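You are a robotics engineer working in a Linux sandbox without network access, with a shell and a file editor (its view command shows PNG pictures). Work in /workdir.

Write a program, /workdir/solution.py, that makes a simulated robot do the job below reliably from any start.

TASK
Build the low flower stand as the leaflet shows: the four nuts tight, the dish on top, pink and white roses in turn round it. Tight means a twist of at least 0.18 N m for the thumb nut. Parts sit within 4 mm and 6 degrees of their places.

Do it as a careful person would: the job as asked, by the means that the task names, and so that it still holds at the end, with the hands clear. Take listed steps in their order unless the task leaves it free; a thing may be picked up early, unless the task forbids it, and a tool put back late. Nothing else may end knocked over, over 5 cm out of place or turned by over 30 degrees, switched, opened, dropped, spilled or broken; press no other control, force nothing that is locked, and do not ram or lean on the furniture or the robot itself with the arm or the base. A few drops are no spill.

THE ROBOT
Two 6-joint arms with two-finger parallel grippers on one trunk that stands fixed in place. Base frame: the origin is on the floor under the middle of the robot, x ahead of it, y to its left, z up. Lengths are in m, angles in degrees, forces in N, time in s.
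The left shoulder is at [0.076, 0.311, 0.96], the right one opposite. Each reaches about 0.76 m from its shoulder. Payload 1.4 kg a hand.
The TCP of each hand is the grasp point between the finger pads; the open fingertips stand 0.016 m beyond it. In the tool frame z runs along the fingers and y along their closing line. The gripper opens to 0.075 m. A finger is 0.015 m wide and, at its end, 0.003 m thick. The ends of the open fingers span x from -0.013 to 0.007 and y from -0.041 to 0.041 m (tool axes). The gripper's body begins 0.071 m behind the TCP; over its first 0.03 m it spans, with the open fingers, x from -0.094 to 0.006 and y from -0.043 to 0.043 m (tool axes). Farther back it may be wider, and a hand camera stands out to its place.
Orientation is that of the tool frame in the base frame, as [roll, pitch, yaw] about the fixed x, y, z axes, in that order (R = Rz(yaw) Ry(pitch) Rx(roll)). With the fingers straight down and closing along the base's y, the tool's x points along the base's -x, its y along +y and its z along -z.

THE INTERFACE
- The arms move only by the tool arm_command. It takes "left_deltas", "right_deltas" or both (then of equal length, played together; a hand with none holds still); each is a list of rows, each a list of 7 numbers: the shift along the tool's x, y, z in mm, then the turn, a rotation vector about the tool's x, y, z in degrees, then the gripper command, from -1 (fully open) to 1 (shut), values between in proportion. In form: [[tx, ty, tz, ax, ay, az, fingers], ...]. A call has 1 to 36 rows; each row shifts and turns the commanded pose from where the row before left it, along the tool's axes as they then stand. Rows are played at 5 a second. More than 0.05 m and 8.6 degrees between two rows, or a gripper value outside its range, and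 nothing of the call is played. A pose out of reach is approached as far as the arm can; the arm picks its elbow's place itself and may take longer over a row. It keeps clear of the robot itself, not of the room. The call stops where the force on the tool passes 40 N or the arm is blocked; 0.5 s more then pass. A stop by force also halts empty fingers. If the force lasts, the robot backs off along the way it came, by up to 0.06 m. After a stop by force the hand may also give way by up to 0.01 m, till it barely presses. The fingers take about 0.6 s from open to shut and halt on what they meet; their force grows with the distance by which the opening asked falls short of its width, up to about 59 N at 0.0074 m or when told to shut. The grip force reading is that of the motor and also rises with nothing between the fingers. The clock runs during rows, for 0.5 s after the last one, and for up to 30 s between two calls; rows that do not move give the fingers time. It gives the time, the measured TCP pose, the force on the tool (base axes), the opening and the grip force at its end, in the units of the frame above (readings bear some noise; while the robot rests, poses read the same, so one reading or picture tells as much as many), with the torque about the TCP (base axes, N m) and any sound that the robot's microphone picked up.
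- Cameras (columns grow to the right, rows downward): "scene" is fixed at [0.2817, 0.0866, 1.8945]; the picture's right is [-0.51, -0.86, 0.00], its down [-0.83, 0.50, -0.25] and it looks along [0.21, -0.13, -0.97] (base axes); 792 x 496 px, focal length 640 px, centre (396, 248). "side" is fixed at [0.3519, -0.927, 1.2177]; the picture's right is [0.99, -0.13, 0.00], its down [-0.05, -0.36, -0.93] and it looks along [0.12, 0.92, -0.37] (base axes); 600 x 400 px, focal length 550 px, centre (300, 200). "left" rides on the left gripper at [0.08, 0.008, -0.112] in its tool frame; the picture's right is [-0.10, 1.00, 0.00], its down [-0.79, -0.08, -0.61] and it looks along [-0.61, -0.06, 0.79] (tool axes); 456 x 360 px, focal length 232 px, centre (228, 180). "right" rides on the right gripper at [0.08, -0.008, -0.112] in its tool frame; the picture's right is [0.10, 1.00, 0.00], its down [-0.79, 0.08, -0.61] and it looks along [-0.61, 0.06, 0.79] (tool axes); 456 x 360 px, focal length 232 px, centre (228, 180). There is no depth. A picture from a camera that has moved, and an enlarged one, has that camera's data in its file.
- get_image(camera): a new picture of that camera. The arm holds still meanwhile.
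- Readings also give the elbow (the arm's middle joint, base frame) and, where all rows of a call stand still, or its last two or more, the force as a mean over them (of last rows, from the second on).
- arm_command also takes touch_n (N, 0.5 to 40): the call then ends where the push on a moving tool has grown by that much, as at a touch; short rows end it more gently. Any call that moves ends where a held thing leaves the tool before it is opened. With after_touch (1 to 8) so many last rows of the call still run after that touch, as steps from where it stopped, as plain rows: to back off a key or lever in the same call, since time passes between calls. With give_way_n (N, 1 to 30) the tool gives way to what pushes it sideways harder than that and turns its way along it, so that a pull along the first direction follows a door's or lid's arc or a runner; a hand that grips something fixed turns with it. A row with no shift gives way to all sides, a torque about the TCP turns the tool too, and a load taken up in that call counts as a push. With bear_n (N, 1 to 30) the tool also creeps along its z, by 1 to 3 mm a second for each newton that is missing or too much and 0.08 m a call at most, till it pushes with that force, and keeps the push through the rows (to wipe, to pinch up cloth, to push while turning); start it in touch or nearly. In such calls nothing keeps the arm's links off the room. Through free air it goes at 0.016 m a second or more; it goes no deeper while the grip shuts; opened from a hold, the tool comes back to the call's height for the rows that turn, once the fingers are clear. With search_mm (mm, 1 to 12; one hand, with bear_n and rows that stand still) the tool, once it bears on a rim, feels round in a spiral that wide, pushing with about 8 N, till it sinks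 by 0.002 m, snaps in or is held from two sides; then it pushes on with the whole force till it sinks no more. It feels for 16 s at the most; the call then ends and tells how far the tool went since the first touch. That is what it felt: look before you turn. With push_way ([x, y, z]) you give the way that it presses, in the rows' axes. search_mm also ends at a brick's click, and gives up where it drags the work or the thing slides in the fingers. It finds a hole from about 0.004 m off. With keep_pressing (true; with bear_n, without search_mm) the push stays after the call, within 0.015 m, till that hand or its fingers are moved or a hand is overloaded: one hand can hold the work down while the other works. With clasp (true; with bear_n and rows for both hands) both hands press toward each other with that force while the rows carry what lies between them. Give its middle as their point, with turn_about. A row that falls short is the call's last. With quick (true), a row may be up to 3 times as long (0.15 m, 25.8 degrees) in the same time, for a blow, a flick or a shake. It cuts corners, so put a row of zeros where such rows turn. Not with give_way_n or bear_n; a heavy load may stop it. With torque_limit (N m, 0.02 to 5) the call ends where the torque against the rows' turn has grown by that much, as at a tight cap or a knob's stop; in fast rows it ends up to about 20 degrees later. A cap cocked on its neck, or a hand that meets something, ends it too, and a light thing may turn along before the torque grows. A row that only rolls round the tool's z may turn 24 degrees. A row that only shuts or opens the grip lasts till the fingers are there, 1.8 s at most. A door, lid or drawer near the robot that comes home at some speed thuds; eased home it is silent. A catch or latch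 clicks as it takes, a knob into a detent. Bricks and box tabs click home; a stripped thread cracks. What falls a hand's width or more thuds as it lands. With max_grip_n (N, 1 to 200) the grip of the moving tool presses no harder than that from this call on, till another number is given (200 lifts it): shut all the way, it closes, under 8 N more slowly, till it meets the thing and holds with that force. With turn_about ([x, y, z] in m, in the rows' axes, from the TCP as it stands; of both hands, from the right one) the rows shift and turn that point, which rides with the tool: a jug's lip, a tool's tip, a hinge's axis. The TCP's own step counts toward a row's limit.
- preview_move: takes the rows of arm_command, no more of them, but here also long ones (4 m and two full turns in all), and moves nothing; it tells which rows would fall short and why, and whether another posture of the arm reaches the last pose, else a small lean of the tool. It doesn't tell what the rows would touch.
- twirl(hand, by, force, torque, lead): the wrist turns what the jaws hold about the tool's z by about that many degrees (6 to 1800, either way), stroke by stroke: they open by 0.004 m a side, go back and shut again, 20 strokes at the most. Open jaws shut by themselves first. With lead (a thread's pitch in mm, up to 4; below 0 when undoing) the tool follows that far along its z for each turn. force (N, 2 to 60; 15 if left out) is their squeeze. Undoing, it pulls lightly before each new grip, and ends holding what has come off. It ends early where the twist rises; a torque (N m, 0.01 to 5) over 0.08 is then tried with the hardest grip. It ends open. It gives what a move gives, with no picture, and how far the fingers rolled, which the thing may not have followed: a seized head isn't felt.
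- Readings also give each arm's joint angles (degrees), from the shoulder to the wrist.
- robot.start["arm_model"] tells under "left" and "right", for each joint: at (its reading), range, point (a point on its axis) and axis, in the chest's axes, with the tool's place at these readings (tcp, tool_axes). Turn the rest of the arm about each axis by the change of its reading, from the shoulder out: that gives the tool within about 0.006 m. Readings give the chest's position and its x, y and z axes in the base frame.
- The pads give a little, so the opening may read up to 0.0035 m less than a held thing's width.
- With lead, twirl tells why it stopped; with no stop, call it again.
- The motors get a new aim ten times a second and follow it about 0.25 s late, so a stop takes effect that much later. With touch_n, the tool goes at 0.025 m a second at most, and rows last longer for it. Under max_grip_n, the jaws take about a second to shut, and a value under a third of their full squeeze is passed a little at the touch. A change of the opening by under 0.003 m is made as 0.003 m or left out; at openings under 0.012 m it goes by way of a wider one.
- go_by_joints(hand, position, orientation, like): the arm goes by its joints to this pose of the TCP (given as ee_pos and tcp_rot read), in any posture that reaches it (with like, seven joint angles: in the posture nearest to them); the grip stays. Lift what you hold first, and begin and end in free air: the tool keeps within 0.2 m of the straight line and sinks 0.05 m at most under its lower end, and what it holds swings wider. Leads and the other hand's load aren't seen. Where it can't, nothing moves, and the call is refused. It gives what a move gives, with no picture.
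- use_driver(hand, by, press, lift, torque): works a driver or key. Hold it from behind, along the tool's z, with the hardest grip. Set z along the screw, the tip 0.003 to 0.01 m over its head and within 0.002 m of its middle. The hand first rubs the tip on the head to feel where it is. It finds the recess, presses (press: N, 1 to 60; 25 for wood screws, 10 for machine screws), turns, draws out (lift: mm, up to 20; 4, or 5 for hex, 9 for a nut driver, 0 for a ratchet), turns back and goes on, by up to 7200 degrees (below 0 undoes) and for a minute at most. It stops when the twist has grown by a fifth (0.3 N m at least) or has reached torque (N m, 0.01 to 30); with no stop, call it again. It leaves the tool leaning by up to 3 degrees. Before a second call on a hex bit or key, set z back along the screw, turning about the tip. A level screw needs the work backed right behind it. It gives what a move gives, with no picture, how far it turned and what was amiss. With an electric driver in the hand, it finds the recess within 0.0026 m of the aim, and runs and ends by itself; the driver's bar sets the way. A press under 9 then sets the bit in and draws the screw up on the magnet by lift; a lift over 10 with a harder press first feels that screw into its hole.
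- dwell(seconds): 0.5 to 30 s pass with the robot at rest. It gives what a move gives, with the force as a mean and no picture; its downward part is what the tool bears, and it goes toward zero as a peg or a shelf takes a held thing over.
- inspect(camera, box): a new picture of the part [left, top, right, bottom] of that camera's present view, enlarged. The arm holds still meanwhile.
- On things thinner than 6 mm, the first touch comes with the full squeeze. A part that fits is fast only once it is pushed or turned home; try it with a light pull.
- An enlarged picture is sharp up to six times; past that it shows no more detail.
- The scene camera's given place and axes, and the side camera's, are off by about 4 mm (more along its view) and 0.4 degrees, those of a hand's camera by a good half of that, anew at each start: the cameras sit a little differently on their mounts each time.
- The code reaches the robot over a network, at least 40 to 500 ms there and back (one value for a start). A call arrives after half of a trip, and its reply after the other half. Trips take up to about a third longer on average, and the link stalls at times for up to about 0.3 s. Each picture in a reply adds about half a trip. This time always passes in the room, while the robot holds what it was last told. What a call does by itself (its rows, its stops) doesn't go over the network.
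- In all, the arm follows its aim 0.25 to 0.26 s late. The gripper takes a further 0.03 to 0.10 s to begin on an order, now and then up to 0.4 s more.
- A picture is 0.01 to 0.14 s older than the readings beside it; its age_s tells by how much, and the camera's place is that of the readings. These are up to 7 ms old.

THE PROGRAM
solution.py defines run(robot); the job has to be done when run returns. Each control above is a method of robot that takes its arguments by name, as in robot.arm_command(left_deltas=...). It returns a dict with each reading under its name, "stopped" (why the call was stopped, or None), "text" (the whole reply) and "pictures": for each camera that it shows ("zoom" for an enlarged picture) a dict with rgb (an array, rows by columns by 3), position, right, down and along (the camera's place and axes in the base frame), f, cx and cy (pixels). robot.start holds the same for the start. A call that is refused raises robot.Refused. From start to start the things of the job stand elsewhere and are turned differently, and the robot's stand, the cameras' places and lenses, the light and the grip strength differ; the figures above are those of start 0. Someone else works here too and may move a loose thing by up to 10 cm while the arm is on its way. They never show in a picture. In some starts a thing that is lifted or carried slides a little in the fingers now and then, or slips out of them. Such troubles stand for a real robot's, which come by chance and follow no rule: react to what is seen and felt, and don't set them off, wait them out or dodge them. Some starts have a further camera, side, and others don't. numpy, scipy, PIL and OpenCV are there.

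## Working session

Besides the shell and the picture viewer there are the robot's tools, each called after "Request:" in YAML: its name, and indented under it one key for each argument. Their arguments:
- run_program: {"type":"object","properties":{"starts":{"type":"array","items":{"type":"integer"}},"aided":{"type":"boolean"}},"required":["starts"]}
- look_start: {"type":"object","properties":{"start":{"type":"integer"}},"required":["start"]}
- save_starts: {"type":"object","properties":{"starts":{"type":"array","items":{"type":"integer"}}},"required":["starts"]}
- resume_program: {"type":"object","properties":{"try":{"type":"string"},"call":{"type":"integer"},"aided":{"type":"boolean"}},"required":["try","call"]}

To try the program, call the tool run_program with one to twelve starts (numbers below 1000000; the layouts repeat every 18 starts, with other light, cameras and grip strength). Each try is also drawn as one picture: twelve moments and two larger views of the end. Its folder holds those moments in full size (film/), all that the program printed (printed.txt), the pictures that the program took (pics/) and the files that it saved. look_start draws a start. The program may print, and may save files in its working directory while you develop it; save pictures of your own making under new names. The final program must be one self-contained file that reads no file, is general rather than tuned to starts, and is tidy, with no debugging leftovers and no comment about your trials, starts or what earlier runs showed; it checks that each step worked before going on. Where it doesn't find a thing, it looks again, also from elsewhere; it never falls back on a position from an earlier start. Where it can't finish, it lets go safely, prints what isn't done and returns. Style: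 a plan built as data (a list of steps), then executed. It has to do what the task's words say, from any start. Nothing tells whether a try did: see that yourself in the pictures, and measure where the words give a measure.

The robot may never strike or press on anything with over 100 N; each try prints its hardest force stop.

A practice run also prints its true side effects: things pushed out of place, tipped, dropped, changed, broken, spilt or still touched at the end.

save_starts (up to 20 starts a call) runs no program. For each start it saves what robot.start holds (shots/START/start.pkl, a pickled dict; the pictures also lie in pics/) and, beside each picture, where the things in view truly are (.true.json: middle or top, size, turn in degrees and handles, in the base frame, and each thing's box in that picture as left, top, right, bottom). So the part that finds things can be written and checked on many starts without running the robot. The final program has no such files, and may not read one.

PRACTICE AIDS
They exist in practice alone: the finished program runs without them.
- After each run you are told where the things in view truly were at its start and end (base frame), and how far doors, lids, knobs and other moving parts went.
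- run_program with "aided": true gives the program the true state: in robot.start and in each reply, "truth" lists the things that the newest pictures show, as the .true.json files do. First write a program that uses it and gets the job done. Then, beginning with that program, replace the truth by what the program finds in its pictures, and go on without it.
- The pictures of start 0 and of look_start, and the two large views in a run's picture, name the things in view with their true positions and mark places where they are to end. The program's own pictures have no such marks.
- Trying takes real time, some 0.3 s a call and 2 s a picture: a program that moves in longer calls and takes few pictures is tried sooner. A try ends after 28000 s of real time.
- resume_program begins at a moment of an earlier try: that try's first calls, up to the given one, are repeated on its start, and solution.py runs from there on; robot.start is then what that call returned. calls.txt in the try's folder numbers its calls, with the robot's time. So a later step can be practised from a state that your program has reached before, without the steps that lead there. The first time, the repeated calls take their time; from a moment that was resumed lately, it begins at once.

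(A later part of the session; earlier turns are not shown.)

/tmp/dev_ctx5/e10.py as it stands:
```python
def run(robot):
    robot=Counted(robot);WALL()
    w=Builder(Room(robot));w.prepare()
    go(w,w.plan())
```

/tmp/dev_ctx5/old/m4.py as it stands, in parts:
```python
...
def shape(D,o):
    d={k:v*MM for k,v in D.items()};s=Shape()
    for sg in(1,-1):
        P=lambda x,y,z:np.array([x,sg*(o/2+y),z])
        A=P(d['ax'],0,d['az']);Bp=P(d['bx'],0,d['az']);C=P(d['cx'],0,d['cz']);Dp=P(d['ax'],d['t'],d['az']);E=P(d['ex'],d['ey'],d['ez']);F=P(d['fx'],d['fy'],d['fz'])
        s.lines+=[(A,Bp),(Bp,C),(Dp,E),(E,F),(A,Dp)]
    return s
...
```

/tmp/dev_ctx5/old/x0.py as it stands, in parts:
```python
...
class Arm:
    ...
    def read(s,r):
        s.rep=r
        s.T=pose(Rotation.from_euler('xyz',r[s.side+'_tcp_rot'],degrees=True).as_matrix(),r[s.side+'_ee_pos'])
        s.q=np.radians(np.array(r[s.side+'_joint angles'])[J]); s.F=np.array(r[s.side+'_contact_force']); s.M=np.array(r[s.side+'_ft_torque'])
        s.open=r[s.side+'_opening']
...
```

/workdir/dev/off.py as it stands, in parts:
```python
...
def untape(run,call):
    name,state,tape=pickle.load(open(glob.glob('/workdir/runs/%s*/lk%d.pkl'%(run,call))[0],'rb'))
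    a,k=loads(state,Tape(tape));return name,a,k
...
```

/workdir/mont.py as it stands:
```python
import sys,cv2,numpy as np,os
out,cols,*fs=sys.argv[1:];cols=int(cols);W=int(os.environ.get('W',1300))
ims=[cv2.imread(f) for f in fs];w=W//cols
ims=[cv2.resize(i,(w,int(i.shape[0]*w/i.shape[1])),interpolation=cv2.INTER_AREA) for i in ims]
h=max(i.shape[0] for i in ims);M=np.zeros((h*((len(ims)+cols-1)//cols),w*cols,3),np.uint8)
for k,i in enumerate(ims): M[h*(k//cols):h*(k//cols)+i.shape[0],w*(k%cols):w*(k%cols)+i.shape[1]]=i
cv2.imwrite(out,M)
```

```bash
cd /workdir; grep "SEARCH" runs/02[6-9]*/log.txt runs/030*/log.txt | grep -v "start4[379]/log\|start50/log" | cut -c6-170 | head -70; grep SEARCH runs/030_start47/log.txt | cut -c1-160; cat dev/e10.py; cat dev/e11.py dev/e12.py | head -70
```

```text
029_start41/log.txt:[152 249] SEARCH post scene [0.9] (array([0.52, 0.53, 0.75]), 89)
029_start41/log.txt:[159 249] SEARCH nut scene [0.58 0.58 0.59 0.59 0.6  0.58] (array([0.52, 0.43, 0.77]), 81)
029_start41/log.txt:[179 278] SEARCH post scene [0.91] (array([0.57, 0.46, 0.75]), 90)
029_start41/log.txt:[186 278] SEARCH nut scene [0.23 0.17 0.22 0.34 0.13 0.14] (array([0.6 , 0.39, 0.77]), 99)
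029_start41/log.txt:[211 328] SEARCH post scene [0.88] (array([0.6 , 0.54, 0.75]), 89)
029_start41/log.txt:[218 328] SEARCH nut scene [0.   0.25 0.   0.   0.   0.22] (array([0.43, 0.53, 0.78]), 88)
029_start41/log.txt:[227 335] SEARCH nut scene [] None
029_start41/log.txt:[234 335] SEARCH nut scene [] None
029_start42/log.txt:[126 244] SEARCH post scene [0.91] (array([0.41, 0.48, 0.75]), 89)
029_start42/log.txt:[302 593] SEARCH post scene [0.89] (array([0.41, 0.5 , 0.76]), 89)
029_start44/log.txt:[43 62] SEARCH nut scene [0.4  0.43 0.   0.   0.   0.37] (array([0.09, 0.36, 0.75]), 93)
029_start44/log.txt:[125 217] SEARCH post scene [0.9] (array([0.42, 0.47, 0.74]), 89)
029_start44/log.txt:[132 217] SEARCH nut scene [0.38 0.16 0.   0.17 0.22 0.2 ] (array([0.46, 0.15, 0.79]), 84)
029_start44/log.txt:[217 353] SEARCH nut scene [0.37 0.42 0.23 0.38 0.37 0.47] (array([0.16, 0.37, 0.75]), 90)
029_start45/log.txt:[41 58] SEARCH nut scene [0. 0. 0.] None
029_start45/log.txt:[42 58] SEARCH nut scene [] None
029_start45/log.txt:[127 195] SEARCH post scene [0.91] (array([0.45, 0.48, 0.77]), 88)
029_start45/log.txt:[135 195] SEARCH nut scene [0.43 0.41 0.41 0.39 0.47 0.22] (array([0.44, 0.46, 0.79]), 89)
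029_start45/log.txt:[154 221] SEARCH post scene [0.89] (array([0.4 , 0.46, 0.76]), 89)
029_start45/log.txt:[161 221] SEARCH nut scene [0.4  0.4  0.4  0.44 0.41 0.47] (array([0.41, 0.43, 0.78]), 90)
029_start45/log.txt:[168 221] SEARCH nut scene [0.4  0.4  0.4  0.41 0.39 0.47] (array([0.41, 0.43, 0.78]), 90)
029_start45/log.txt:[191 264] SEARCH post scene [0.75] (array([0.57, 0.42, 0.75]), 90)
029_start45/log.txt:[198 264] SEARCH nut scene [0.22 0.23 0.19 0.28 0.27 0.26] (array([0.66, 0.27, 0.75]), 92)
029_start45/log.txt:[205 264] SEARCH nut scene [0.2  0.24 0.25 0.31 0.28 0.26] (array([0.65, 0.24, 0.75]), 91)
029_start45/log.txt:[230 311] SEARCH post scene [0.89] (array([0.48, 0.33, 0.76]), 90)
029_start45/log.txt:[237 311] SEARCH nut scene [0.44 0.48 0.44 0.41 0.44 0.47] (array([0.49, 0.34, 0.77]), 91)
029_start45/log.txt:[244 311] SEARCH nut scene [0.43 0.48 0.43 0.42 0.42 0.47] (array([0.49, 0.34, 0.77]), 91)
029_start45/log.txt:[298 393] SEARCH nut scene [0. 0. 0. 0. 0. 0.] None
029_start45/log.txt:[318 434] SEARCH post scene [0.87] (array([0.48, 0.47, 0.76]), 89)
029_start45/log.txt:[326 434] SEARCH nut scene [0.46 0.38 0.43 0.41 0.44 0.44] (array([0.47, 0.31, 0.78]), 90)
029_start46/log.txt:[169 275] SEARCH post scene [0.88] (array([0.41, 0.57, 0.75]), 89)
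029_start46/log.txt:[308 500] SEARCH post scene [0.89] (array([0.41, 0.52, 0.75]), 89)
029_start46/log.txt:[356 588] SEARCH post scene [0.73 0.19 0.35] (array([0.6 , 0.07, 0.78]), 0)
029_start46/log.txt:[399 670] SEARCH post scene [0.88] (array([0.41, 0.63, 0.75]), 89)
029_start48/log.txt:[43 57] SEARCH nut scene [0.4  0.   0.34 0.32 0.38 0.38] (array([0.11, 0.38, 0.75]), 90)
029_start48/log.txt:[50 57] SEARCH nut scene [0.45 0.35 0.29 0.37 0.38 0.39] (array([0.1 , 0.36, 0.75]), 92)
029_start48/log.txt:[185 261] SEARCH post scene [0.85] (array([0.48, 0.3 , 0.75]), 89)
029_start48/log.txt:[192 261] SEARCH nut scene [0.33 0.14 0.15 0.19 0.   0.24] (array([0.47, 0.18, 0.79]), 85)
029_start48/log.txt:[275 401] SEARCH nut scene [0. 0. 0. 0. 0. 0.] None
029_start48/log.txt:[314 451] SEARCH nut scene [0.54 0.42 0.43 0.69 0.4  0.5 ] (array([0.46, 0.2 , 0.79]), 94)
029_start48/log.txt:[347 506] SEARCH post scene [0.86] (array([0.39, 0.5 , 0.75]), 86)
029_start48/log.txt:[354 506] SEARCH nut scene [0.15 0.   0.27 0.15 0.22 0.14] (array([0.42, 0.34, 0.78]), 93)
029_start48/log.txt:[361 506] SEARCH nut scene [0.15 0.   0.27 0.   0.22 0.  ] (array([0.42, 0.34, 0.78]), 91)
029_start52/log.txt:[38 71] SEARCH nut scene [] None
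029_start52/log.txt:[39 71] SEARCH nut scene [] None
029_start52/log.txt:[40 71] SEARCH nut scene [] None
029_start52/log.txt:[77 134] SEARCH nut scene [0.   0.38 0.   0.   0.   0.  ] (array([0.29, 0.49, 0.75]), 98)
029_start52/log.txt:[84 134] SEARCH nut scene [0.   0.38 0.   0.   0.   0.  ] (array([0.29, 0.49, 0.75]), 98)
029_start52/log.txt:[91 134] SEARCH nut scene [0.   0.   0.   0.38 0.   0.  ] (array([0.29, 0.49, 0.75]), 98)
029_start52/log.txt:[115 187] SEARCH nut scene [0.39] (array([0.75, 0.06, 0.75]), 89)
029_start52/log.txt:[116 187] SEARCH nut scene [] None
029_start52/log.txt:[117 187] SEARCH nut scene [] None
029_start52/log.txt:[140 226] SEARCH nut scene [] None
029_start52/log.txt:[141 226] SEARCH nut scene [] None
029_start52/log.txt:[142 226] SEARCH nut scene [] None
029_start52/log.txt:[160 265] SEARCH post scene [0.85] (array([0.55, 0.57, 0.75]), 89)
029_start52/log.txt:[167 265] SEARCH nut scene [0.   0.   0.   0.18 0.   0.  ] (array([0.53, 0.55, 0.77]), 91)
029_start52/log.txt:[207 340] SEARCH nut scene [0.   0.   0.   0.   0.   0.49] (array([0.29, 0.5 , 0.75]), 98)
029_start52/log.txt:[214 340] SEARCH nut scene [0.   0.   0.   0.   0.   0.49] (array([0.29, 0.5 , 0.75]), 98)
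029_start52/log.txt:[221 340] SEARCH nut scene [0. 0. 0. 0. 0. 0.] None
029_start52/log.txt:[316 506] SEARCH nut scene [0. 0. 0. 0. 0. 0.] None
029_start52/log.txt:[323 506] SEARCH nut scene [0. 0. 0. 0. 0. 0.] None
029_start52/log.txt:[330 506] SEARCH nut scene [0. 0. 0. 0. 0. 0.] None
029_start52/log.txt:[358 571] SEARCH nut scene [0.   0.37 0.   0.   0.37 0.  ] (array([0.18, 0.1 , 0.75]), 87)
029_start52/log.txt:[365 571] SEARCH nut scene [0.   0.37 0.   0.   0.37 0.  ] (array([0.18, 0.1 , 0.75]), 87)
029_start52/log.txt:[372 571] SEARCH nut scene [0.   0.37 0.   0.   0.   0.37] (array([0.18, 0.1 , 0.75]), 87)
029_start52/log.txt:[393 631] SEARCH post scene [0.42 0.32] (array([ 0.27, -0.23,  0.74]), 0)
029_start52/log.txt:[401 641] SEARCH post left [0.57 0.48 0.62 0.54] (array([0.7 , 0.09, 0.79]), 81)
029_start52/log.txt:[408 641] SEARCH nut scene [0.   0.   0.   0.   0.   0.42] (array([0.16, 0.35, 0.75]), 93)
029_start52/log.txt:[415 641] SEARCH nut scene [0.   0.   0.   0.   0.   0.41] (array([0.16, 0.35, 0.75]), 93)
[271 520] SEARCH nut scene [0.49 0.38 0.21 0.38 0.43 0.45] (array([0.47, 0.08, 0.93]), 98)
[287 551] SEARCH nut scene [] None
[305 580] SEARCH nut scene [] None
[321 607] SEARCH nut scene [] None
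[349 654] SEARCH nut scene [0.78 0.   0.36 0.48 0.   0.  ] (array([0.46, 0.35, 0.75]), 86)
[356 654] SEARCH nut scene [0.61 0.   0.43 0.4  0.   0.  ] (array([0.47, 0.35, 0.78]), 86)
def run(robot):
    robot=Counted(robot);WALL()
    go(Builder(Room(robot)),PLAN)
def run(robot):
    robot=Counted(robot);WALL()
    w=Builder(Room(robot));room=w.room
    for a in room.arms: room.park(a)
    rng=np.random.default_rng(int(abs(robot.start['left_ee_pos'][0])*1e5));out=[]
    for k in range(260):
        a=room.arms[k%2]
        while True:
            q=rng.uniform(a.chain.limits[:,0]+.1,a.chain.limits[:,1]-.1);T=a.chain.tool(q);p=T[:3,3]
            if .15<p[0]<.55 and abs(p[1])<.6 and .75<p[2]<1.1 and a.chain.leeway(q)>.05 and T[2,2]<0 and np.allclose(a.chain.angles(T),q,atol=1e-3): break
        mid=a.aim.copy();mid[1:]=np.array([30,0,40,0,0])*DEG
        mid2=mid.copy();mid2[0]=q[0]
        qs=np.vstack([np.linspace(a.aim,mid,4),np.linspace(mid,mid2,7)[1:],np.linspace(mid2,q,28)[1:]])
        Ts=[a.chain.tool(x) for x in qs];rows=[]
        for A,B in zip(Ts,Ts[1:]):
            S=inv(A)@B;rows.append([*(S[:3,3]/MM).round(6).tolist(),*(rotvec(S[:3,:3])/DEG).round(6).tolist(),-1])
        try: r=robot._r.preview_move(**{a.side+'_deltas':rows})['text']
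        except robot.Refused as e: r='REFUSED '+str(e)
        out.append((a.side,qs,r))
    pickle.dump(out,open('probe.pkl','wb'));WALL()
MIDDLE={'post':92,'plate':11.5,'dish':52,'rose':28.5,'nut':11}
def probe(w,arm,part,tag):
    r=w.room.robot.get_image(camera=arm.side);exp=apply(part.T,UP*MIDDLE[part.name]*MM)
    c=[np.array(t['centre']) for t in r.get('truth',[]) if part.name in t['name']]
    d=min((x-exp for x in c),key=norm) if c else None
    LOG('PROBE',part.name,tag,None if d is None else (d/MM).round(), None if d is None else (arm.hand.T[:3,:3].T@d/MM).round(),round(arm.opening/MM,1))
def run(robot):
    robot=Counted(robot);WALL();SHOWING[0]=0
    w=Builder(Room(robot));w.prepare();room=w.room;base=room.named('base')[0];gone=[]
    for name in 'rose nut dish post plate rose nut post rose dish plate post rose nut'.split():
        parts=[p for p in room.named(name) if p not in gone and not p.lost and p.tint!='pink']
        if not parts: continue
        try:
            up=base.T@upright((0,0,.2))
            e,g,arm,part=w.handiest(parts,up)
            if e<=0: LOG('skip',name);continue
            home=part.T;holder=part.holder;checkpoint(w,name)
            w.take(arm,part,g);probe(w,arm,part,'lifted')
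            room.travel(arm,w.facing(arm,up)@inv(part.seat));probe(w,arm,part,'there')
            robot.dwell(seconds=8);probe(w,arm,part,'waited')
            if name in('post','rose'):
                gone.append(part);k=len(gone)
                T=upright((.36+.05*(k%3),.5,TABLE+.01) if arm.side=='left' else (.42+.05*(k%4),-.47,TABLE+.03))
                room.travel(arm,shifted(w.facing(arm,T),UP*.02)@inv(part.seat));probe(w,arm,part,'back')
                arm.release(None);arm.open_to(.07);room.things.remove(part);arm.glide(shifted(arm.hand.T,UP*.12),.02)
            else:
                room.travel(arm,shifted(home,UP*.03)@inv(part.seat));probe(w,arm,part,'back');w.set_down(arm,home)
        except Trouble as t:
            LOG('TROUBLE',name,t);checkpoint(w,'trouble');gone.append(part)
            try: w.withdraw()
            except Trouble as t: LOG('TROUBLE2',t)
            r=robot.get_image(camera='scene');LOG('TRUTH',[(x['name'],x['centre']) for x in r.get('truth',[]) if name in x['name']])
            robot.inspect(camera='scene',box=(np.clip(room.lenses[room.scene].project(part.p),(132,83),(660,413))[[0,1,0,1]]+[-132,-83,132,83]).round().astype(int).tolist())
            if arm.held: break
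            try: room.review()
            except Stop: room.things.remove(part)
    WALL()
```

```bash
cd /workdir; grep -n "SEARCH\|identify\|TROUBLE\|RELAY\|fetch nut\|MISSING" runs/030_start4[256]/log.txt | cut -c10-190 | head -70; sed -n 400,446p runs/030_start47/log.txt | cut -c1-180
```

```text
start42/log.txt:347:[238 455] fetch nut left 0.5 [0.4  0.27 0.74] 50
start42/log.txt:577:[385 764] fetch nut left 0.25 [0.56 0.32 0.74] 55
start42/log.txt:781:[532 1078] fetch nut left 0.91 [0.43 0.32 0.74] 35
start42/log.txt:789:[538 1094] TROUBLE the nut is not where it was 
start42/log.txt:792:[547 1112] fetch nut left 0.91 [0.43 0.32 0.74] 35
start42/log.txt:800:[553 1125] TROUBLE the nut is not where it was 
start42/log.txt:802:[560 1134] fetch nut left 0.91 [0.43 0.32 0.74] 35
start42/log.txt:916:[642 1354] fetch nut left 0.67 [0.53 0.39 0.74] 50
start45/log.txt:308:[215 314] fetch nut left 0.46 [0.37 0.38 0.74] 50
start45/log.txt:466:[326 554] fetch nut right 0.46 [0.41 0.23 0.74] 50
start45/log.txt:472:[330 575] TROUBLE the nut is not where it was 
start45/log.txt:477:[344 597]   identify (430, 217) 0.177 []
start45/log.txt:478:[345 597]   identify (422, 212) 0.177 [(0.43, 73), (0.31, 107)]
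start45/log.txt:479:[346 597]   identify (437, 222) 0.177 []
start45/log.txt:480:[347 597]   identify (445, 223) 0.177 [(0.44, 98), (0.32, 82), (0.19, 87)]
start45/log.txt:481:[348 597]   identify (414, 200) 0.039 [(0.37, 84), (0.33, 95), (0.21, 92)]
start45/log.txt:482:[349 597]   identify (373, 189) 0.0 [(0.66, 0), (0.46, 91), (0.4, 93), (0.39, 93), (0.36, 92)]
start45/log.txt:483:[349 597] SEARCH nut scene [0.   0.43 0.   0.44 0.37 0.66] (array([0.47, 0.21, 0.74]), 0)
start45/log.txt:484:[349 597] fetch nut left 0.21 [0.52 0.22 0.74] 55
start45/log.txt:498:[360 625] TROUBLE the nut has slipped out of the fingers 
start45/log.txt:500:[370 637]   identify (401, 160) 0.0 [(0.67, 86), (0.55, 88), (0.48, 94), (0.33, 90), (0.32, 0)]
start45/log.txt:501:[371 637]   identify (390, 182) 0.0 []
start45/log.txt:502:[372 637]   identify (405, 167) 0.0 [(0.63, 87), (0.4, 93), (0.4, 0), (0.36, 89), (0.32, 93)]
start45/log.txt:503:[373 637]   identify (394, 189) 0.0 [(0.37, 71)]
start45/log.txt:504:[374 637]   identify (396, 167) 0.0 [(0.32, 89), (0.31, 89), (0.27, 92), (0.27, 90), (0.26, 91)]
start45/log.txt:505:[374 637] SEARCH nut scene [0.67 0.   0.63 0.37 0.32] (array([0.55, 0.28, 0.75]), 86)
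start45/log.txt:506:[374 637] fetch nut left 0.03 [0.55 0.28 0.75] 82
start45/log.txt:646:[489 908] fetch nut left 0.9 [0.47 0.21 0.74] 30
start45/log.txt:766:[580 1127] fetch nut left 0.63 [0.49 0.28 0.74] 50
start45/log.txt:939:[712 1420] TROUBLE the dish is not seen in the fingers 
start46/log.txt:227:[159 269] TROUBLE the post does not come to rest over its place 
start46/log.txt:376:[272 444] fetch nut right 0.52 [0.4  0.26 0.74] 55
start46/log.txt:392:[287 484] TROUBLE the nut has slipped out of the fingers 
start46/log.txt:394:[299 500]   identify (426, 234) 0.177 [(0.38, 101), (0.2, 80)]
start46/log.txt:395:[300 500]   identify (417, 228) 0.177 [(0.5, 97), (0.29, 97), (0.15, 87), (0.15, 90), (0.14, 94)]
start46/log.txt:396:[301 500]   identify (408, 223) 0.177 [(0.49, 97), (0.28, 89), (0.24, 93), (0.23, 89), (0.21, 0)]
start46/log.txt:397:[302 500]   identify (394, 236) 0.177 [(0.22, 96), (0.19, 84)]
start46/log.txt:398:[303 500]   identify (387, 245) 0.177 [(0.22, 97), (0.21, 83)]
start46/log.txt:399:[304 500]   identify (380, 254) 0.177 [(0.22, 96), (0.2, 84)]
start46/log.txt:400:[304 500] SEARCH nut scene [0.38 0.5  0.49 0.22 0.22 0.22] (array([0.46, 0.06, 0.93]), 97)
start46/log.txt:406:[309 514]   identify (319, 140) 0.0 [(0.8, 0), (0.57, 89), (0.57, 91), (0.53, 92), (0.46, 88)]
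start46/log.txt:407:[309 514] SEARCH nut right [0.8] (array([0.4 , 0.26, 0.74]), 0)
start46/log.txt:408:[309 514] fetch nut right 0.52 [0.4  0.26 0.74] 55
start46/log.txt:422:[320 537] TROUBLE the nut has slipped out of the fingers 
start46/log.txt:424:[332 553]   identify (441, 142) 0.0 [(0.68, 0), (0.44, 96), (0.38, 91), (0.36, 89), (0.36, 86)]
start46/log.txt:425:[333 553]   identify (440, 152) 0.0 [(0.42, 0), (0.4, 87), (0.38, 91), (0.37, 92), (0.35, 90)]
start46/log.txt:426:[333 553] SEARCH nut scene [0.68 0.42] (array([0.4 , 0.26, 0.74]), 0)
start46/log.txt:427:[333 553] fetch nut right 0.52 [0.4  0.26 0.74] 55
start46/log.txt:556:[433 806] fetch nut left 0.46 [0.42 0.33 0.74] 50
start46/log.txt:736:[566 1082] fetch nut left 0.63 [0.51 0.39 0.74] 50
start46/log.txt:890:[681 1344] fetch nut left 0.87 [0.55 0.22 0.74] 40
[315 607]   closer post rack 209 211 [-0. -0.  0.  0.  0. -0.]
[319 607]   closer nut 0 58 [ 0.  0. -0.  0. -0. -0.]
[321 607]   closer nut 0 58 [ 0.  0. -0.  0. -0.  0.]
[321 607] SEARCH nut scene [] None
[321 607] MISSING nut False
[321 607] fetch nut left 0.55 [0.47 0.25 0.74] 50
[323 618] route left 0 0 [30. 30.]
[325 626] lock left 448 349 [ 0.84  2.14  0.92  0.23 -0.16  0.33]
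[325 626]   stand 136 103 [ 0.19  0.38 -0.2   0.04 -0.07 -0.03]
[325 626] look [('nut', [(42, 40)], array([ 0.56, -1.25,  0.  , -0.  , -0.  , -0.  ]))]
[327 629] lock left 217 160 [-0.55 -0.28  0.03  0.05 -0.    0.19]
[327 629]   stand 52 41 [-0.02  0.27 -0.   -0.   -0.    0.01]
[327 629] look [('nut', [(42, 30)], array([ 0.13,  1.18, -0.  , -0.  , -0.  , -0.  ]))]
[328 632]    settle [ 1.37 -0.16  1.38 -0.26 -0.04 -0.12]
[328 632] settle miss [ 1.37 -0.16  1.38 -0.26 -0.04 -0.12] [0. 0. 0. 0. 0. 0.]
[329 634] shut 0.024 21.6 [ 1.56 -1.18  1.46 -0.25 -0.1  -0.15]
[330 636] lifted 0.0238 20.3
[331 637] route left 0.04 0.04 [24.6  14.97]
[332 640]   !! arm_command stopped in row 11 (left hand): the held thing left the tool; the commanded pose is now the measured one {}
[332 640] TROUBLE the nut has slipped out of the fingers 
[335 645] route left 0 0 [23.56 30.  ]
[339 654]   closer post rack 210 211 [ 0.  0.  0.  0.  0. -0.]
[342 654]   closer nut 0 58 [ 0.  0.  0.  0. -0. -0.]
[344 654]   identify (513, 183) 0.0 [(0.78, 86), (0.48, 93), (0.46, 0), (0.38, 90), (0.35, 88)]
[345 654]   identify (483, 209) 0.0 []
[346 654]   identify (509, 190) 0.0 [(0.36, 92), (0.35, 93), (0.34, 88), (0.33, 88), (0.32, 0)]
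[347 654]   identify (517, 191) 0.0 [(0.48, 92), (0.33, 90), (0.3, 93), (0.29, 91)]
[348 654]   identify (482, 217) 0.0 []
[349 654]   identify (490, 213) 0.0 []
[349 654] SEARCH nut scene [0.78 0.   0.36 0.48 0.   0.  ] (array([0.46, 0.35, 0.75]), 86)
[350 654]   closer nut 0 58 [ 0.  0. -0. -0.  0.  0.]
[351 654]   identify (513, 183) 0.025 [(0.61, 86), (0.51, 94), (0.46, 0), (0.4, 89), (0.34, 94)]
[352 654]   identify (483, 209) 0.0 []
[353 654]   identify (509, 190) 0.0 [(0.43, 91), (0.4, 90), (0.33, 90), (0.31, 91)]
[354 654]   identify (517, 191) 0.0 [(0.4, 88), (0.4, 95), (0.32, 89), (0.25, 91)]
[355 654]   identify (482, 217) 0.0 []
[356 654]   identify (490, 213) 0.0 []
[356 654] SEARCH nut scene [0.61 0.   0.43 0.4  0.   0.  ] (array([0.47, 0.35, 0.78]), 86)
[356 654] fetch nut left 0.54 [0.47 0.35 0.78] 50
[358 674] route left 0 0 [30.   22.28]
[360 681] lock left 77 37 [0.16 1.02 0.45 0.03 0.02 0.01]
[360 681] lock left 75 45 [-4.46 -3.27  6.34  1.32 -1.21  0.23]
[360 681]   stand 0 0 [0. 0. 0. 0. 0. 0.]
[360 681] look [('nut', [(34, 23)], array([-5.5 ,  1.13, -0.98,  0.2 ,  0.03,  0.53]))]
[362 684] lock left 75 33 [-0.73 -0.96  0.01 -0.01  0.01 -0.01]
[362 684] lock left 70 44 [-2.56 -3.78  5.88  1.29  0.29  0.8 ]
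[362 684] TROUBLE the nut is not where it was 
```

```bash
cd /workdir; sed -n 781,815p runs/030_start42/log.txt | cut -c1-180; echo; sed -n 376,392p runs/030_start46/log.txt | cut -c1-180;  sed -n 408,445p runs/030_start46/log.txt | cut -c1-180; echo; sed -n 484,530p runs/030_start45/log.txt | cut -c1-180
```

```text
[532 1078] fetch nut left 0.91 [0.43 0.32 0.74] 35
[534 1085] route left 0.04 0.04 [27.4 30. ]
[536 1091] lock left 173 118 [ 0.73  0.49  1.35 -0.28 -0.16  0.31]
[536 1091]   stand 32 29 [ 0.3   0.3   0.36 -0.05 -0.    0.05]
[536 1091] look [('nut', [(41, 31)], array([ 1.39,  0.8 ,  0.  , -0.  , -0.  , -0.  ]))]
[538 1094] lock left 190 154 [-0.39  0.89  1.22 -0.2   0.12  0.22]
[538 1094]   stand 75 74 [ 0.06 -0.05 -0.11  0.    0.01  0.01]
[538 1094] look [('nut', [(34, 12)], array([ 1.76,  0.06,  0.  , -0.  ,  0.  ,  0.  ]))]
[538 1094] TROUBLE the nut is not where it was 
[540 1097] route left 0 0 [12.86 30.  ]
[543 1105] route right 0 0 [30. 30.]
[547 1112] fetch nut left 0.91 [0.43 0.32 0.74] 35
[549 1117] route left 0 0 [30. 30.]
[551 1122] lock left 129 105 [-0.63  0.13  2.03 -0.22 -0.22  0.21]
[551 1122]   stand 0 0 [0. 0. 0. 0. 0. 0.]
[551 1122] look [('nut', [(40, 31)], array([1.22, 0.48, 0.  , 0.  , 0.  , 0.  ]))]
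[553 1125] lock left 142 109 [-0.34 -0.65  0.78 -0.14  0.01  0.21]
[553 1125]   stand 32 31 [ 0.05  0.12 -0.18  0.    0.02  0.02]
[553 1125] look [('nut', [(32, 12)], array([ 1.84,  1.5 ,  0.  , -0.  ,  0.  , -0.  ]))]
[553 1125] TROUBLE the nut is not where it was 
[555 1128] route left 0 0 [12.33 30.  ]
[560 1134] fetch nut left 0.91 [0.43 0.32 0.74] 35
[562 1139] route left 0 0 [30. 30.]
[564 1145] lock left 111 85 [ 0.74  0.16  1.02 -0.14 -0.22  0.22]
[564 1145]   stand 0 0 [0. 0. 0. 0. 0. 0.]
[564 1145] look [('nut', [(42, 33)], array([ 0.37,  0.27,  0.  ,  0.  , -0.  ,  0.  ]))]
[566 1148] lock left 118 88 [-1.06 -0.94  0.76 -0.08 -0.04 -0.04]
[566 1148]   stand 0 0 [0. 0. 0. 0. 0. 0.]
[566 1148] look [('nut', [(35, 16)], array([ 1.23,  1.36,  0.  , -0.  ,  0.  ,  0.  ]))]
[567 1150]    settle [-0.33 -0.74  1.15 -0.21 -0.16 -0.14]
[567 1150] settle miss [-0.33 -0.74  1.15 -0.21 -0.16 -0.14] [0. 0. 0. 0. 0. 0.]
[568 1151] shut 0.0249 15.6 [-0.36 -1.15  1.01 -0.29 -0.19  0.  ]
[569 1153] lifted 0.0244 25.9
[570 1154] route low left [[0.43, 0.31, 0.79], [0.44, 0.3, 0.83], [0.48, 0.23, 0.83], [0.5, 0.17, 0.83], [0.5, 0.17, 0.91], [0.5, 0.17, 0.98], [0.48, 0.09, 0.97]]
[571 1160] watch -0.54 1.89

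[272 444] fetch nut right 0.52 [0.4  0.26 0.74] 55
[275 453] route left 0 0 [26.86 30.  ]
[277 461] route by search right 4
[280 471] lock right 118 51 [-1.46 -1.04 -4.91 -0.47  0.26  0.04]
[280 471] lock right 118 75 [-5.15 -5.75 -5.63 -0.99 -1.61 -1.58]
[280 471]   stand 0 0 [0. 0. 0. 0. 0. 0.]
[280 471] look [('nut', [(43, 33)], array([-0.94,  1.19,  0.  ,  0.  , -0.  ,  0.  ]))]
[282 474] lock right 91 60 [ 0.56 -1.66 -3.95 -0.61  0.15 -0.22]
[282 474]   stand 0 0 [0. 0. 0. 0. 0. 0.]
[282 474] look [('nut', [(41, 30)], array([-0.04,  2.15,  0.  , -0.  ,  0.  , -0.  ]))]
[283 476]    settle [-0.81 -0.55 -0.82  0.1  -0.2  -0.1 ]
[283 476] settle miss [-0.81 -0.55 -0.82  0.1  -0.2  -0.1 ] [0. 0. 0. 0. 0. 0.]
[284 478] shut 0.0245 23.4 [-2.24 -0.12 -1.08  0.12 -0.16 -0.02]
[285 480] lifted 0.0245 24.4
[286 481] route right 0.17 0 [12.35 14.94]
[287 484]   !! arm_command stopped in row 12 (right hand): the held thing left the tool; the commanded pose is now the measured one {'heard': 'thud'}
[287 484] TROUBLE the nut has slipped out of the fingers 
[309 514] fetch nut right 0.52 [0.4  0.26 0.74] 55
[311 521] route right 0 0.04 [30. 30.]
[313 526] lock right 136 95 [-3.46  0.5  -3.66 -0.31 -0.05  0.15]
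[313 526]   stand 0 0 [0. 0. 0. 0. 0. 0.]
[313 526] look [('nut', [(40, 34)], array([ 3.1 ,  1.55,  0.  , -0.  ,  0.  ,  0.  ]))]
[315 528] lock right 103 80 [-1.35  0.08 -0.34 -0.05 -0.12  0.04]
[315 528]   stand 0 0 [0. 0. 0. 0. 0. 0.]
[315 528] look [('nut', [(37, 29)], array([ 0.49,  0.38,  0.  , -0.  ,  0.  ,  0.  ]))]
[316 530]    settle [-0.24  0.75  0.07  0.2  -0.04  0.03]
[316 530] settle miss [-0.24  0.75  0.07  0.2  -0.04  0.03] [0. 0. 0. 0. 0. 0.]
[317 532] shut 0.0244 24.0 [ 0.32  0.04 -1.03  0.1   0.02 -0.05]
[318 534] lifted 0.0242 23.5
[319 534] route right 0.23 0 [18.54 14.93]
[320 537]   !! arm_command stopped in row 7 (right hand): the held thing left the tool; the commanded pose is now the measured one {}
[320 537] TROUBLE the nut has slipped out of the fingers 
[323 541] route right 0 0.04 [23.89 30.  ]
[332 553]   identify (441, 142) 0.0 [(0.68, 0), (0.44, 96), (0.38, 91), (0.36, 89), (0.36, 86)]
[333 553]   identify (440, 152) 0.0 [(0.42, 0), (0.4, 87), (0.38, 91), (0.37, 92), (0.35, 90)]
[333 553] SEARCH nut scene [0.68 0.42] (array([0.4 , 0.26, 0.74]), 0)
[333 553] fetch nut right 0.52 [0.4  0.26 0.74] 55
[335 561] route right 0.12 0 [30. 30.]
[338 573] lock right 128 84 [-0.16 -0.74 -2.05 -0.19 -0.15  0.01]
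[338 573]   stand 0 0 [0. 0. 0. 0. 0. 0.]
[338 573] look [('nut', [(41, 34)], array([ 1.77,  2.22,  0.  , -0.  , -0.  ,  0.  ]))]
[340 576] lock right 100 81 [-1.43  1.22  0.09 -0.01 -0.16  0.  ]
[340 576]   stand 0 0 [0. 0. 0. 0. 0. 0.]
[340 576] look [('nut', [(37, 29)], array([ 1.12, -0.35,  0.  , -0.  ,  0.  , -0.  ]))]
[341 578]    settle [ 0.11  0.91  0.92  0.33 -0.26 -0.11]
[341 578] settle miss [ 0.11  0.91  0.92  0.33 -0.26 -0.11] [0. 0. 0. 0. 0. 0.]
[342 579] shut 0.024 24.0 [ 0.77 -0.49 -0.93  0.06 -0.15 -0.24]
[343 581] lifted 0.024 24.3
[344 582] route right 0.23 0.04 [19.67 14.93]
[345 590] watch -0.26 1.73
[345 590] route left 0 0 [30. 30.]
[346 591] route left 0 0 [30. 30.]
[349 598] lock right 268 235 [ 0.21  0.82  2.1   0.39 -0.44 -0.11]
[349 598]   stand 239 216 [-0.08 -0.11  0.06 -0.03 -0.02  0.  ]
[349 598] lock left 163 156 [-0.81  1.14  0.98  0.15 -0.01  0.33]

[349 597] fetch nut left 0.21 [0.52 0.22 0.74] 55
[351 605] route left 0 0 [30.   16.53]
[353 613] lock left 512 423 [ 1.22  3.38  0.05 -0.03 -0.16  0.49]
[353 613]   stand 183 149 [ 0.49  0.1  -0.12  0.05 -0.11 -0.09]
[353 613] look [('nut', [(44, 39)], array([ 0.51, -1.18,  0.  , -0.  ,  0.  ,  0.  ]))]
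[355 616] lock left 251 194 [-0.34  2.18 -0.04  0.03  0.05  0.18]
[355 616]   stand 80 70 [ 0.3   0.04  0.    0.   -0.02 -0.05]
[355 616] look [('nut', [(40, 34)], array([-0.06, -0.48, -0.  , -0.  ,  0.  , -0.  ]))]
[356 618]    settle [ 0.45 -0.14  0.75 -0.37 -0.29 -0.03]
[356 618] settle miss [ 0.45 -0.14  0.75 -0.37 -0.29 -0.03] [0. 0. 0. 0. 0. 0.]
[357 619] shut 0.0241 7.9 [ 0.77 -0.39  1.45 -0.37 -0.29 -0.02]
[358 621] lifted 0.0237 20.0
[359 622] route by search left 2
[360 625]   !! arm_command stopped in row 10 (left hand): the held thing left the tool; the commanded pose is now the measured one {}
[360 625] TROUBLE the nut has slipped out of the fingers 
[363 629] route left 0 0 [22.92 30.  ]
[370 637]   identify (401, 160) 0.0 [(0.67, 86), (0.55, 88), (0.48, 94), (0.33, 90), (0.32, 0)]
[371 637]   identify (390, 182) 0.0 []
[372 637]   identify (405, 167) 0.0 [(0.63, 87), (0.4, 93), (0.4, 0), (0.36, 89), (0.32, 93)]
[373 637]   identify (394, 189) 0.0 [(0.37, 71)]
[374 637]   identify (396, 167) 0.0 [(0.32, 89), (0.31, 89), (0.27, 92), (0.27, 90), (0.26, 91)]
[374 637] SEARCH nut scene [0.67 0.   0.63 0.37 0.32] (array([0.55, 0.28, 0.75]), 86)
[374 637] fetch nut left 0.03 [0.55 0.28 0.75] 82
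[376 643] route left 0 0 [30. 30.]
[378 650] lock left 120 109 [ 0.14  0.93 -0.05  0.06 -0.01 -0.02]
[378 650]   stand 0 0 [0. 0. 0. 0. 0. 0.]
[378 650] look [('nut', [(38, 36)], array([ 0.45, -0.57, -1.16,  0.05,  0.03,  0.8 ]))]
[380 652] lock left 112 102 [-0.16 -1.72  0.48  0.03 -0.01 -0.13]
[380 652]   stand 0 0 [0. 0. 0. 0. 0. 0.]
[380 652] look [('nut', [(43, 40)], array([ 0.34,  1.21, -0.16,  0.09,  0.01, -0.15]))]
[381 654]    settle [-0.08  0.91 -2.72  0.02  0.21  0.01]
[381 654] settle miss [-0.08  0.91 -2.72  0.02  0.21  0.01] [0. 0. 0. 0. 0. 0.]
[382 655] shut 0.0248 13.7 [-0.77  1.   -3.29 -0.    0.3   0.02]
[383 657] lifted 0.0244 21.0
[384 658] route by search left 3
[386 671] watch -0.53 1.31
[386 671] route right 0 0 [30. 30.]
[387 672] route right 0 0 [30. 30.]
[390 679] lock left 114 58 [ 0.2  -1.31 -0.25 -0.01 -0.11 -0.05]
[390 679] lock left 115 94 [-1.59 -2.55 -0.62  0.05 -0.6  -0.97]
[390 679]   stand 119 90 [-2.73 -0.43 -0.28  0.09  0.46 -0.55]
[390 679] lock right 211 179 [ 0.59 -0.32  0.88  0.21 -0.12 -0.15]
[390 679]   stand 211 178 [-0.05 -0.06 -0.    0.01 -0.01 -0.  ]
[390 679] look [('nut', [(77, 66), (21, 18)], array([-1.35, -0.74, -0.34, -0.2 ,  0.96, -0.  ]))]
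[391 682]    settle [-0.73  1.37 -7.87  1.07  0.77  0.01]
[392 684]    settle [ 0.05 -0.46 -0.09  0.29  0.12 -0.11]
[394 684] lock left 119 98 [ 0.42  0.56 -1.3   0.06  0.02 -0.22]
```

```bash
cd /workdir; cat > /tmp/t8.py <<'E'
exec(open('/workdir/dev/off.py').read())
SHOWING[0]=1
os.makedirs('/tmp/o7',exist_ok=True);os.chdir('/tmp/o7');os.system('rm -f d*.jpg')
for c in (536,538,553,566):
    name,a,k=untape('030_start42',c);getattr(Room,name)(*a,**k)
print(open('log.txt').read())
E
OMP_NUM_THREADS=1 python /tmp/t8.py; W=1700 python mont.py /tmp/m.jpg 2 /tmp/o7/d00*.jpg
```

```text
[0 0] lock left 173 118 [ 0.73  0.49  1.35 -0.28 -0.16  0.31]
[0 0]   stand 32 29 [ 0.3   0.3   0.36 -0.05 -0.    0.05]
[0 0] look [('nut', [(41, 31)], array([ 1.39,  0.8 ,  0.  , -0.  , -0.  , -0.  ]))]
[0 0] lock left 190 154 [-0.39  0.89  1.22 -0.2   0.12  0.22]
[0 0]   stand 75 74 [ 0.06 -0.05 -0.11  0.    0.01  0.01]
[0 0] look [('nut', [(34, 12)], array([ 1.76,  0.06,  0.  , -0.  ,  0.  ,  0.  ]))]
[0 0] lock left 142 109 [-0.34 -0.65  0.78 -0.14  0.01  0.21]
[0 0]   stand 32 31 [ 0.05  0.12 -0.18  0.    0.02  0.02]
[0 0] look [('nut', [(32, 12)], array([ 1.84,  1.5 ,  0.  , -0.  ,  0.  , -0.  ]))]
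[0 0] lock left 118 88 [-1.06 -0.94  0.76 -0.08 -0.04 -0.04]
[0 0]   stand 0 0 [0. 0. 0. 0. 0. 0.]
[0 0] look [('nut', [(35, 16)], array([ 1.23,  1.36,  0.  , -0.  ,  0.  ,  0.  ]))]
```

View /tmp/m.jpg

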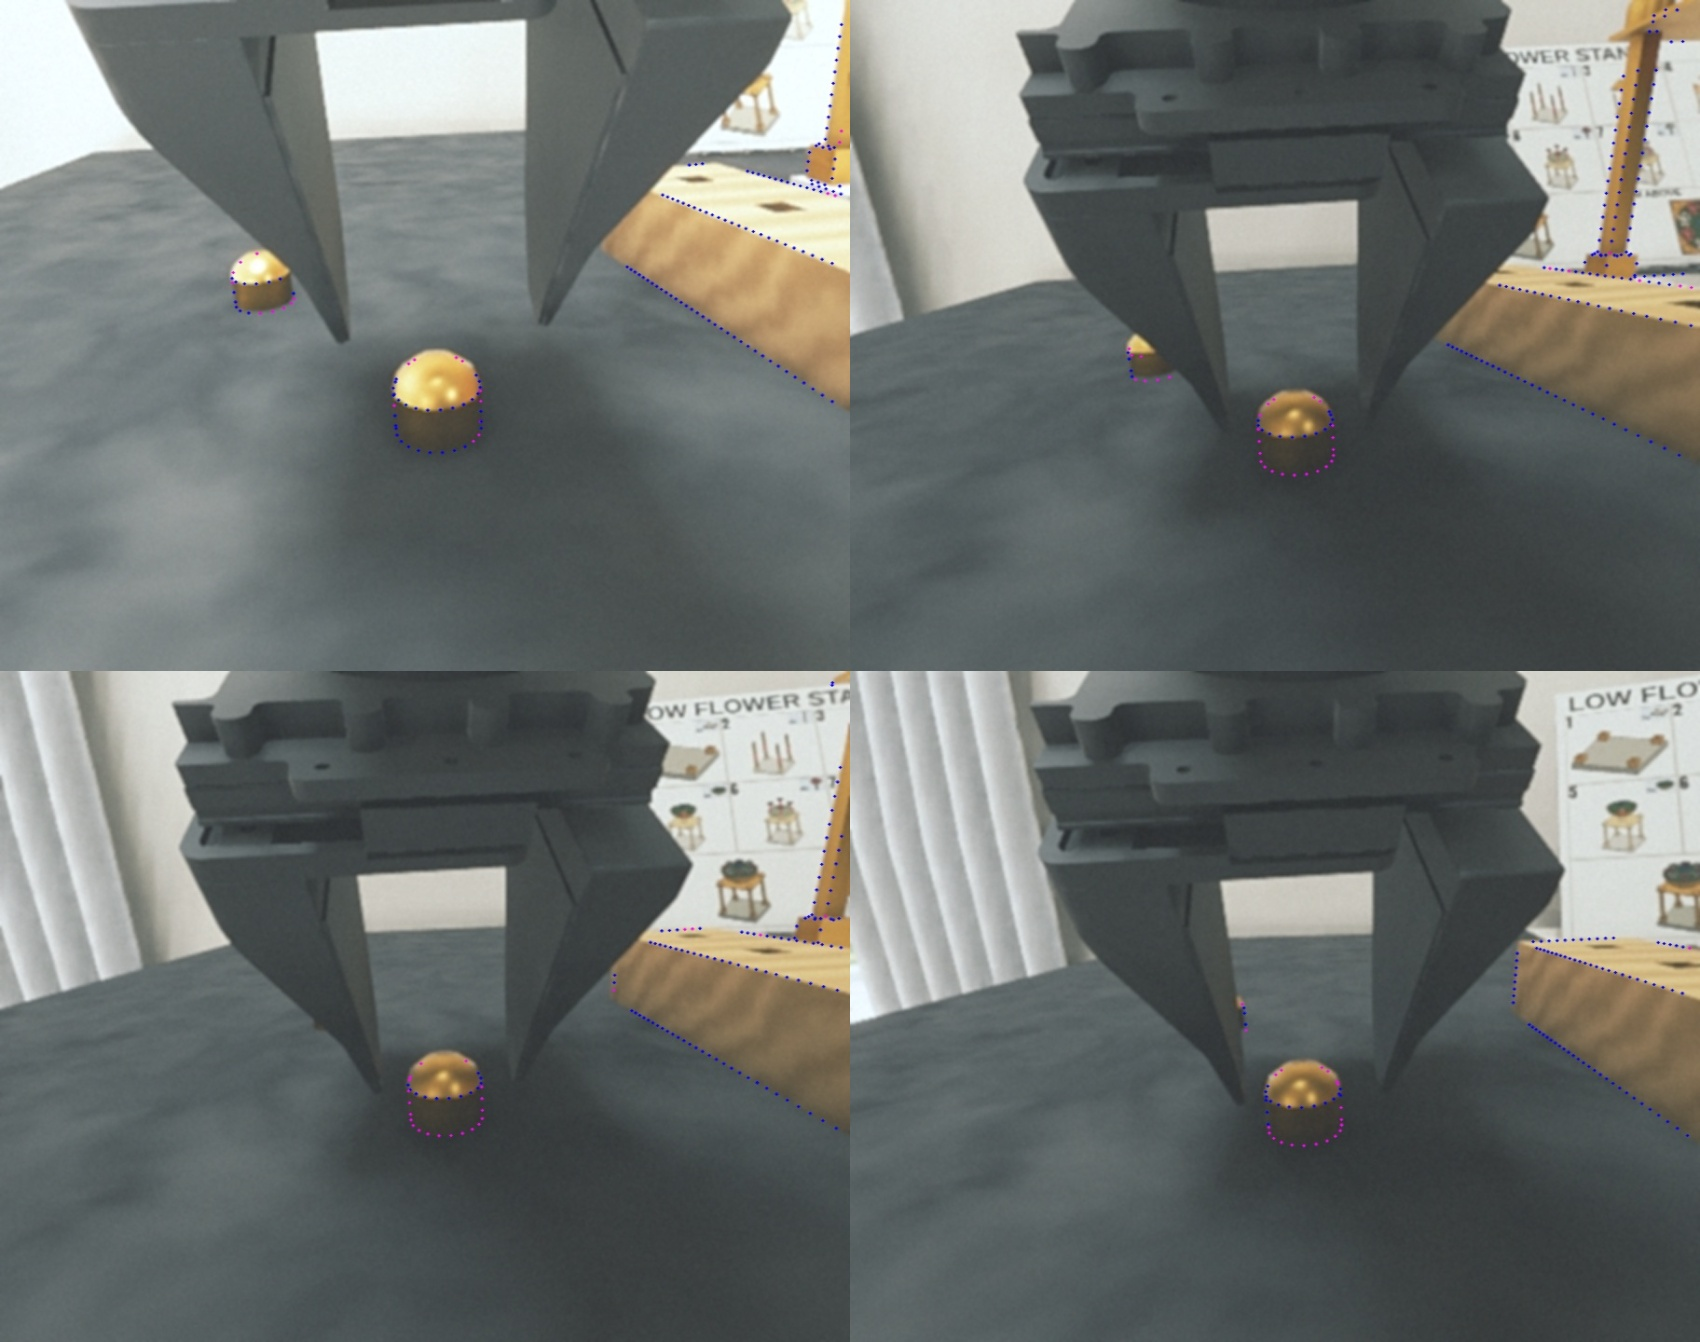

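```bash
cd /workdir; ls runs/030_start4[567]/d*identify* | tr '\n' ' '
```

```text
runs/030_start45/d056_identify.jpg runs/030_start45/d057_identify.jpg runs/030_start45/d058_identify.jpg runs/030_start45/d059_identify.jpg runs/030_start45/d062_identify.jpg runs/030_start45/d063_identify.jpg runs/030_start45/d064_identify.jpg runs/030_start45/d065_identify.jpg runs/030_start46/d049_identify.jpg runs/030_start46/d050_identify.jpg runs/030_start46/d051_identify.jpg runs/030_start46/d052_identify.jpg runs/030_start46/d053_identify.jpg runs/030_start46/d054_identify.jpg runs/030_start46/d056_identify.jpg runs/030_start46/d059_identify.jpg runs/030_start46/d060_identify.jpg runs/030_start47/d045_identify.jpg runs/030_start47/d046_identify.jpg runs/030_start47/d047_identify.jpg runs/030_start47/d048_identify.jpg runs/030_start47/d049_identify.jpg runs/030_start47/d050_identify.jpg runs/030_start47/d056_identify.jpg runs/030_start47/d057_identify.jpg runs/030_start47/d058_identify.jpg runs/030_start47/d059_identify.jpg runs/030_start47/d060_identify.jpg runs/030_start47/d061_identify.jpg 
```

```bash
cd /workdir; python - <<'E'
import cv2,numpy as np
fs='45/d059 45/d062 46/d056 46/d059 47/d056 47/d045'.split()
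ims=[]
for f in fs:
    im=cv2.imread('runs/030_start%s_identify.jpg'%f);h,w=im.shape[:2]
    c=im[h//2-110:h//2+110,w//2-110:w//2+110];ims.append(cv2.resize(c,(550,550),interpolation=cv2.INTER_CUBIC))
cv2.imwrite('/tmp/m.jpg',np.vstack([np.hstack(ims[:3]),np.hstack(ims[3:])]))
E
```

```text
(no output)
```

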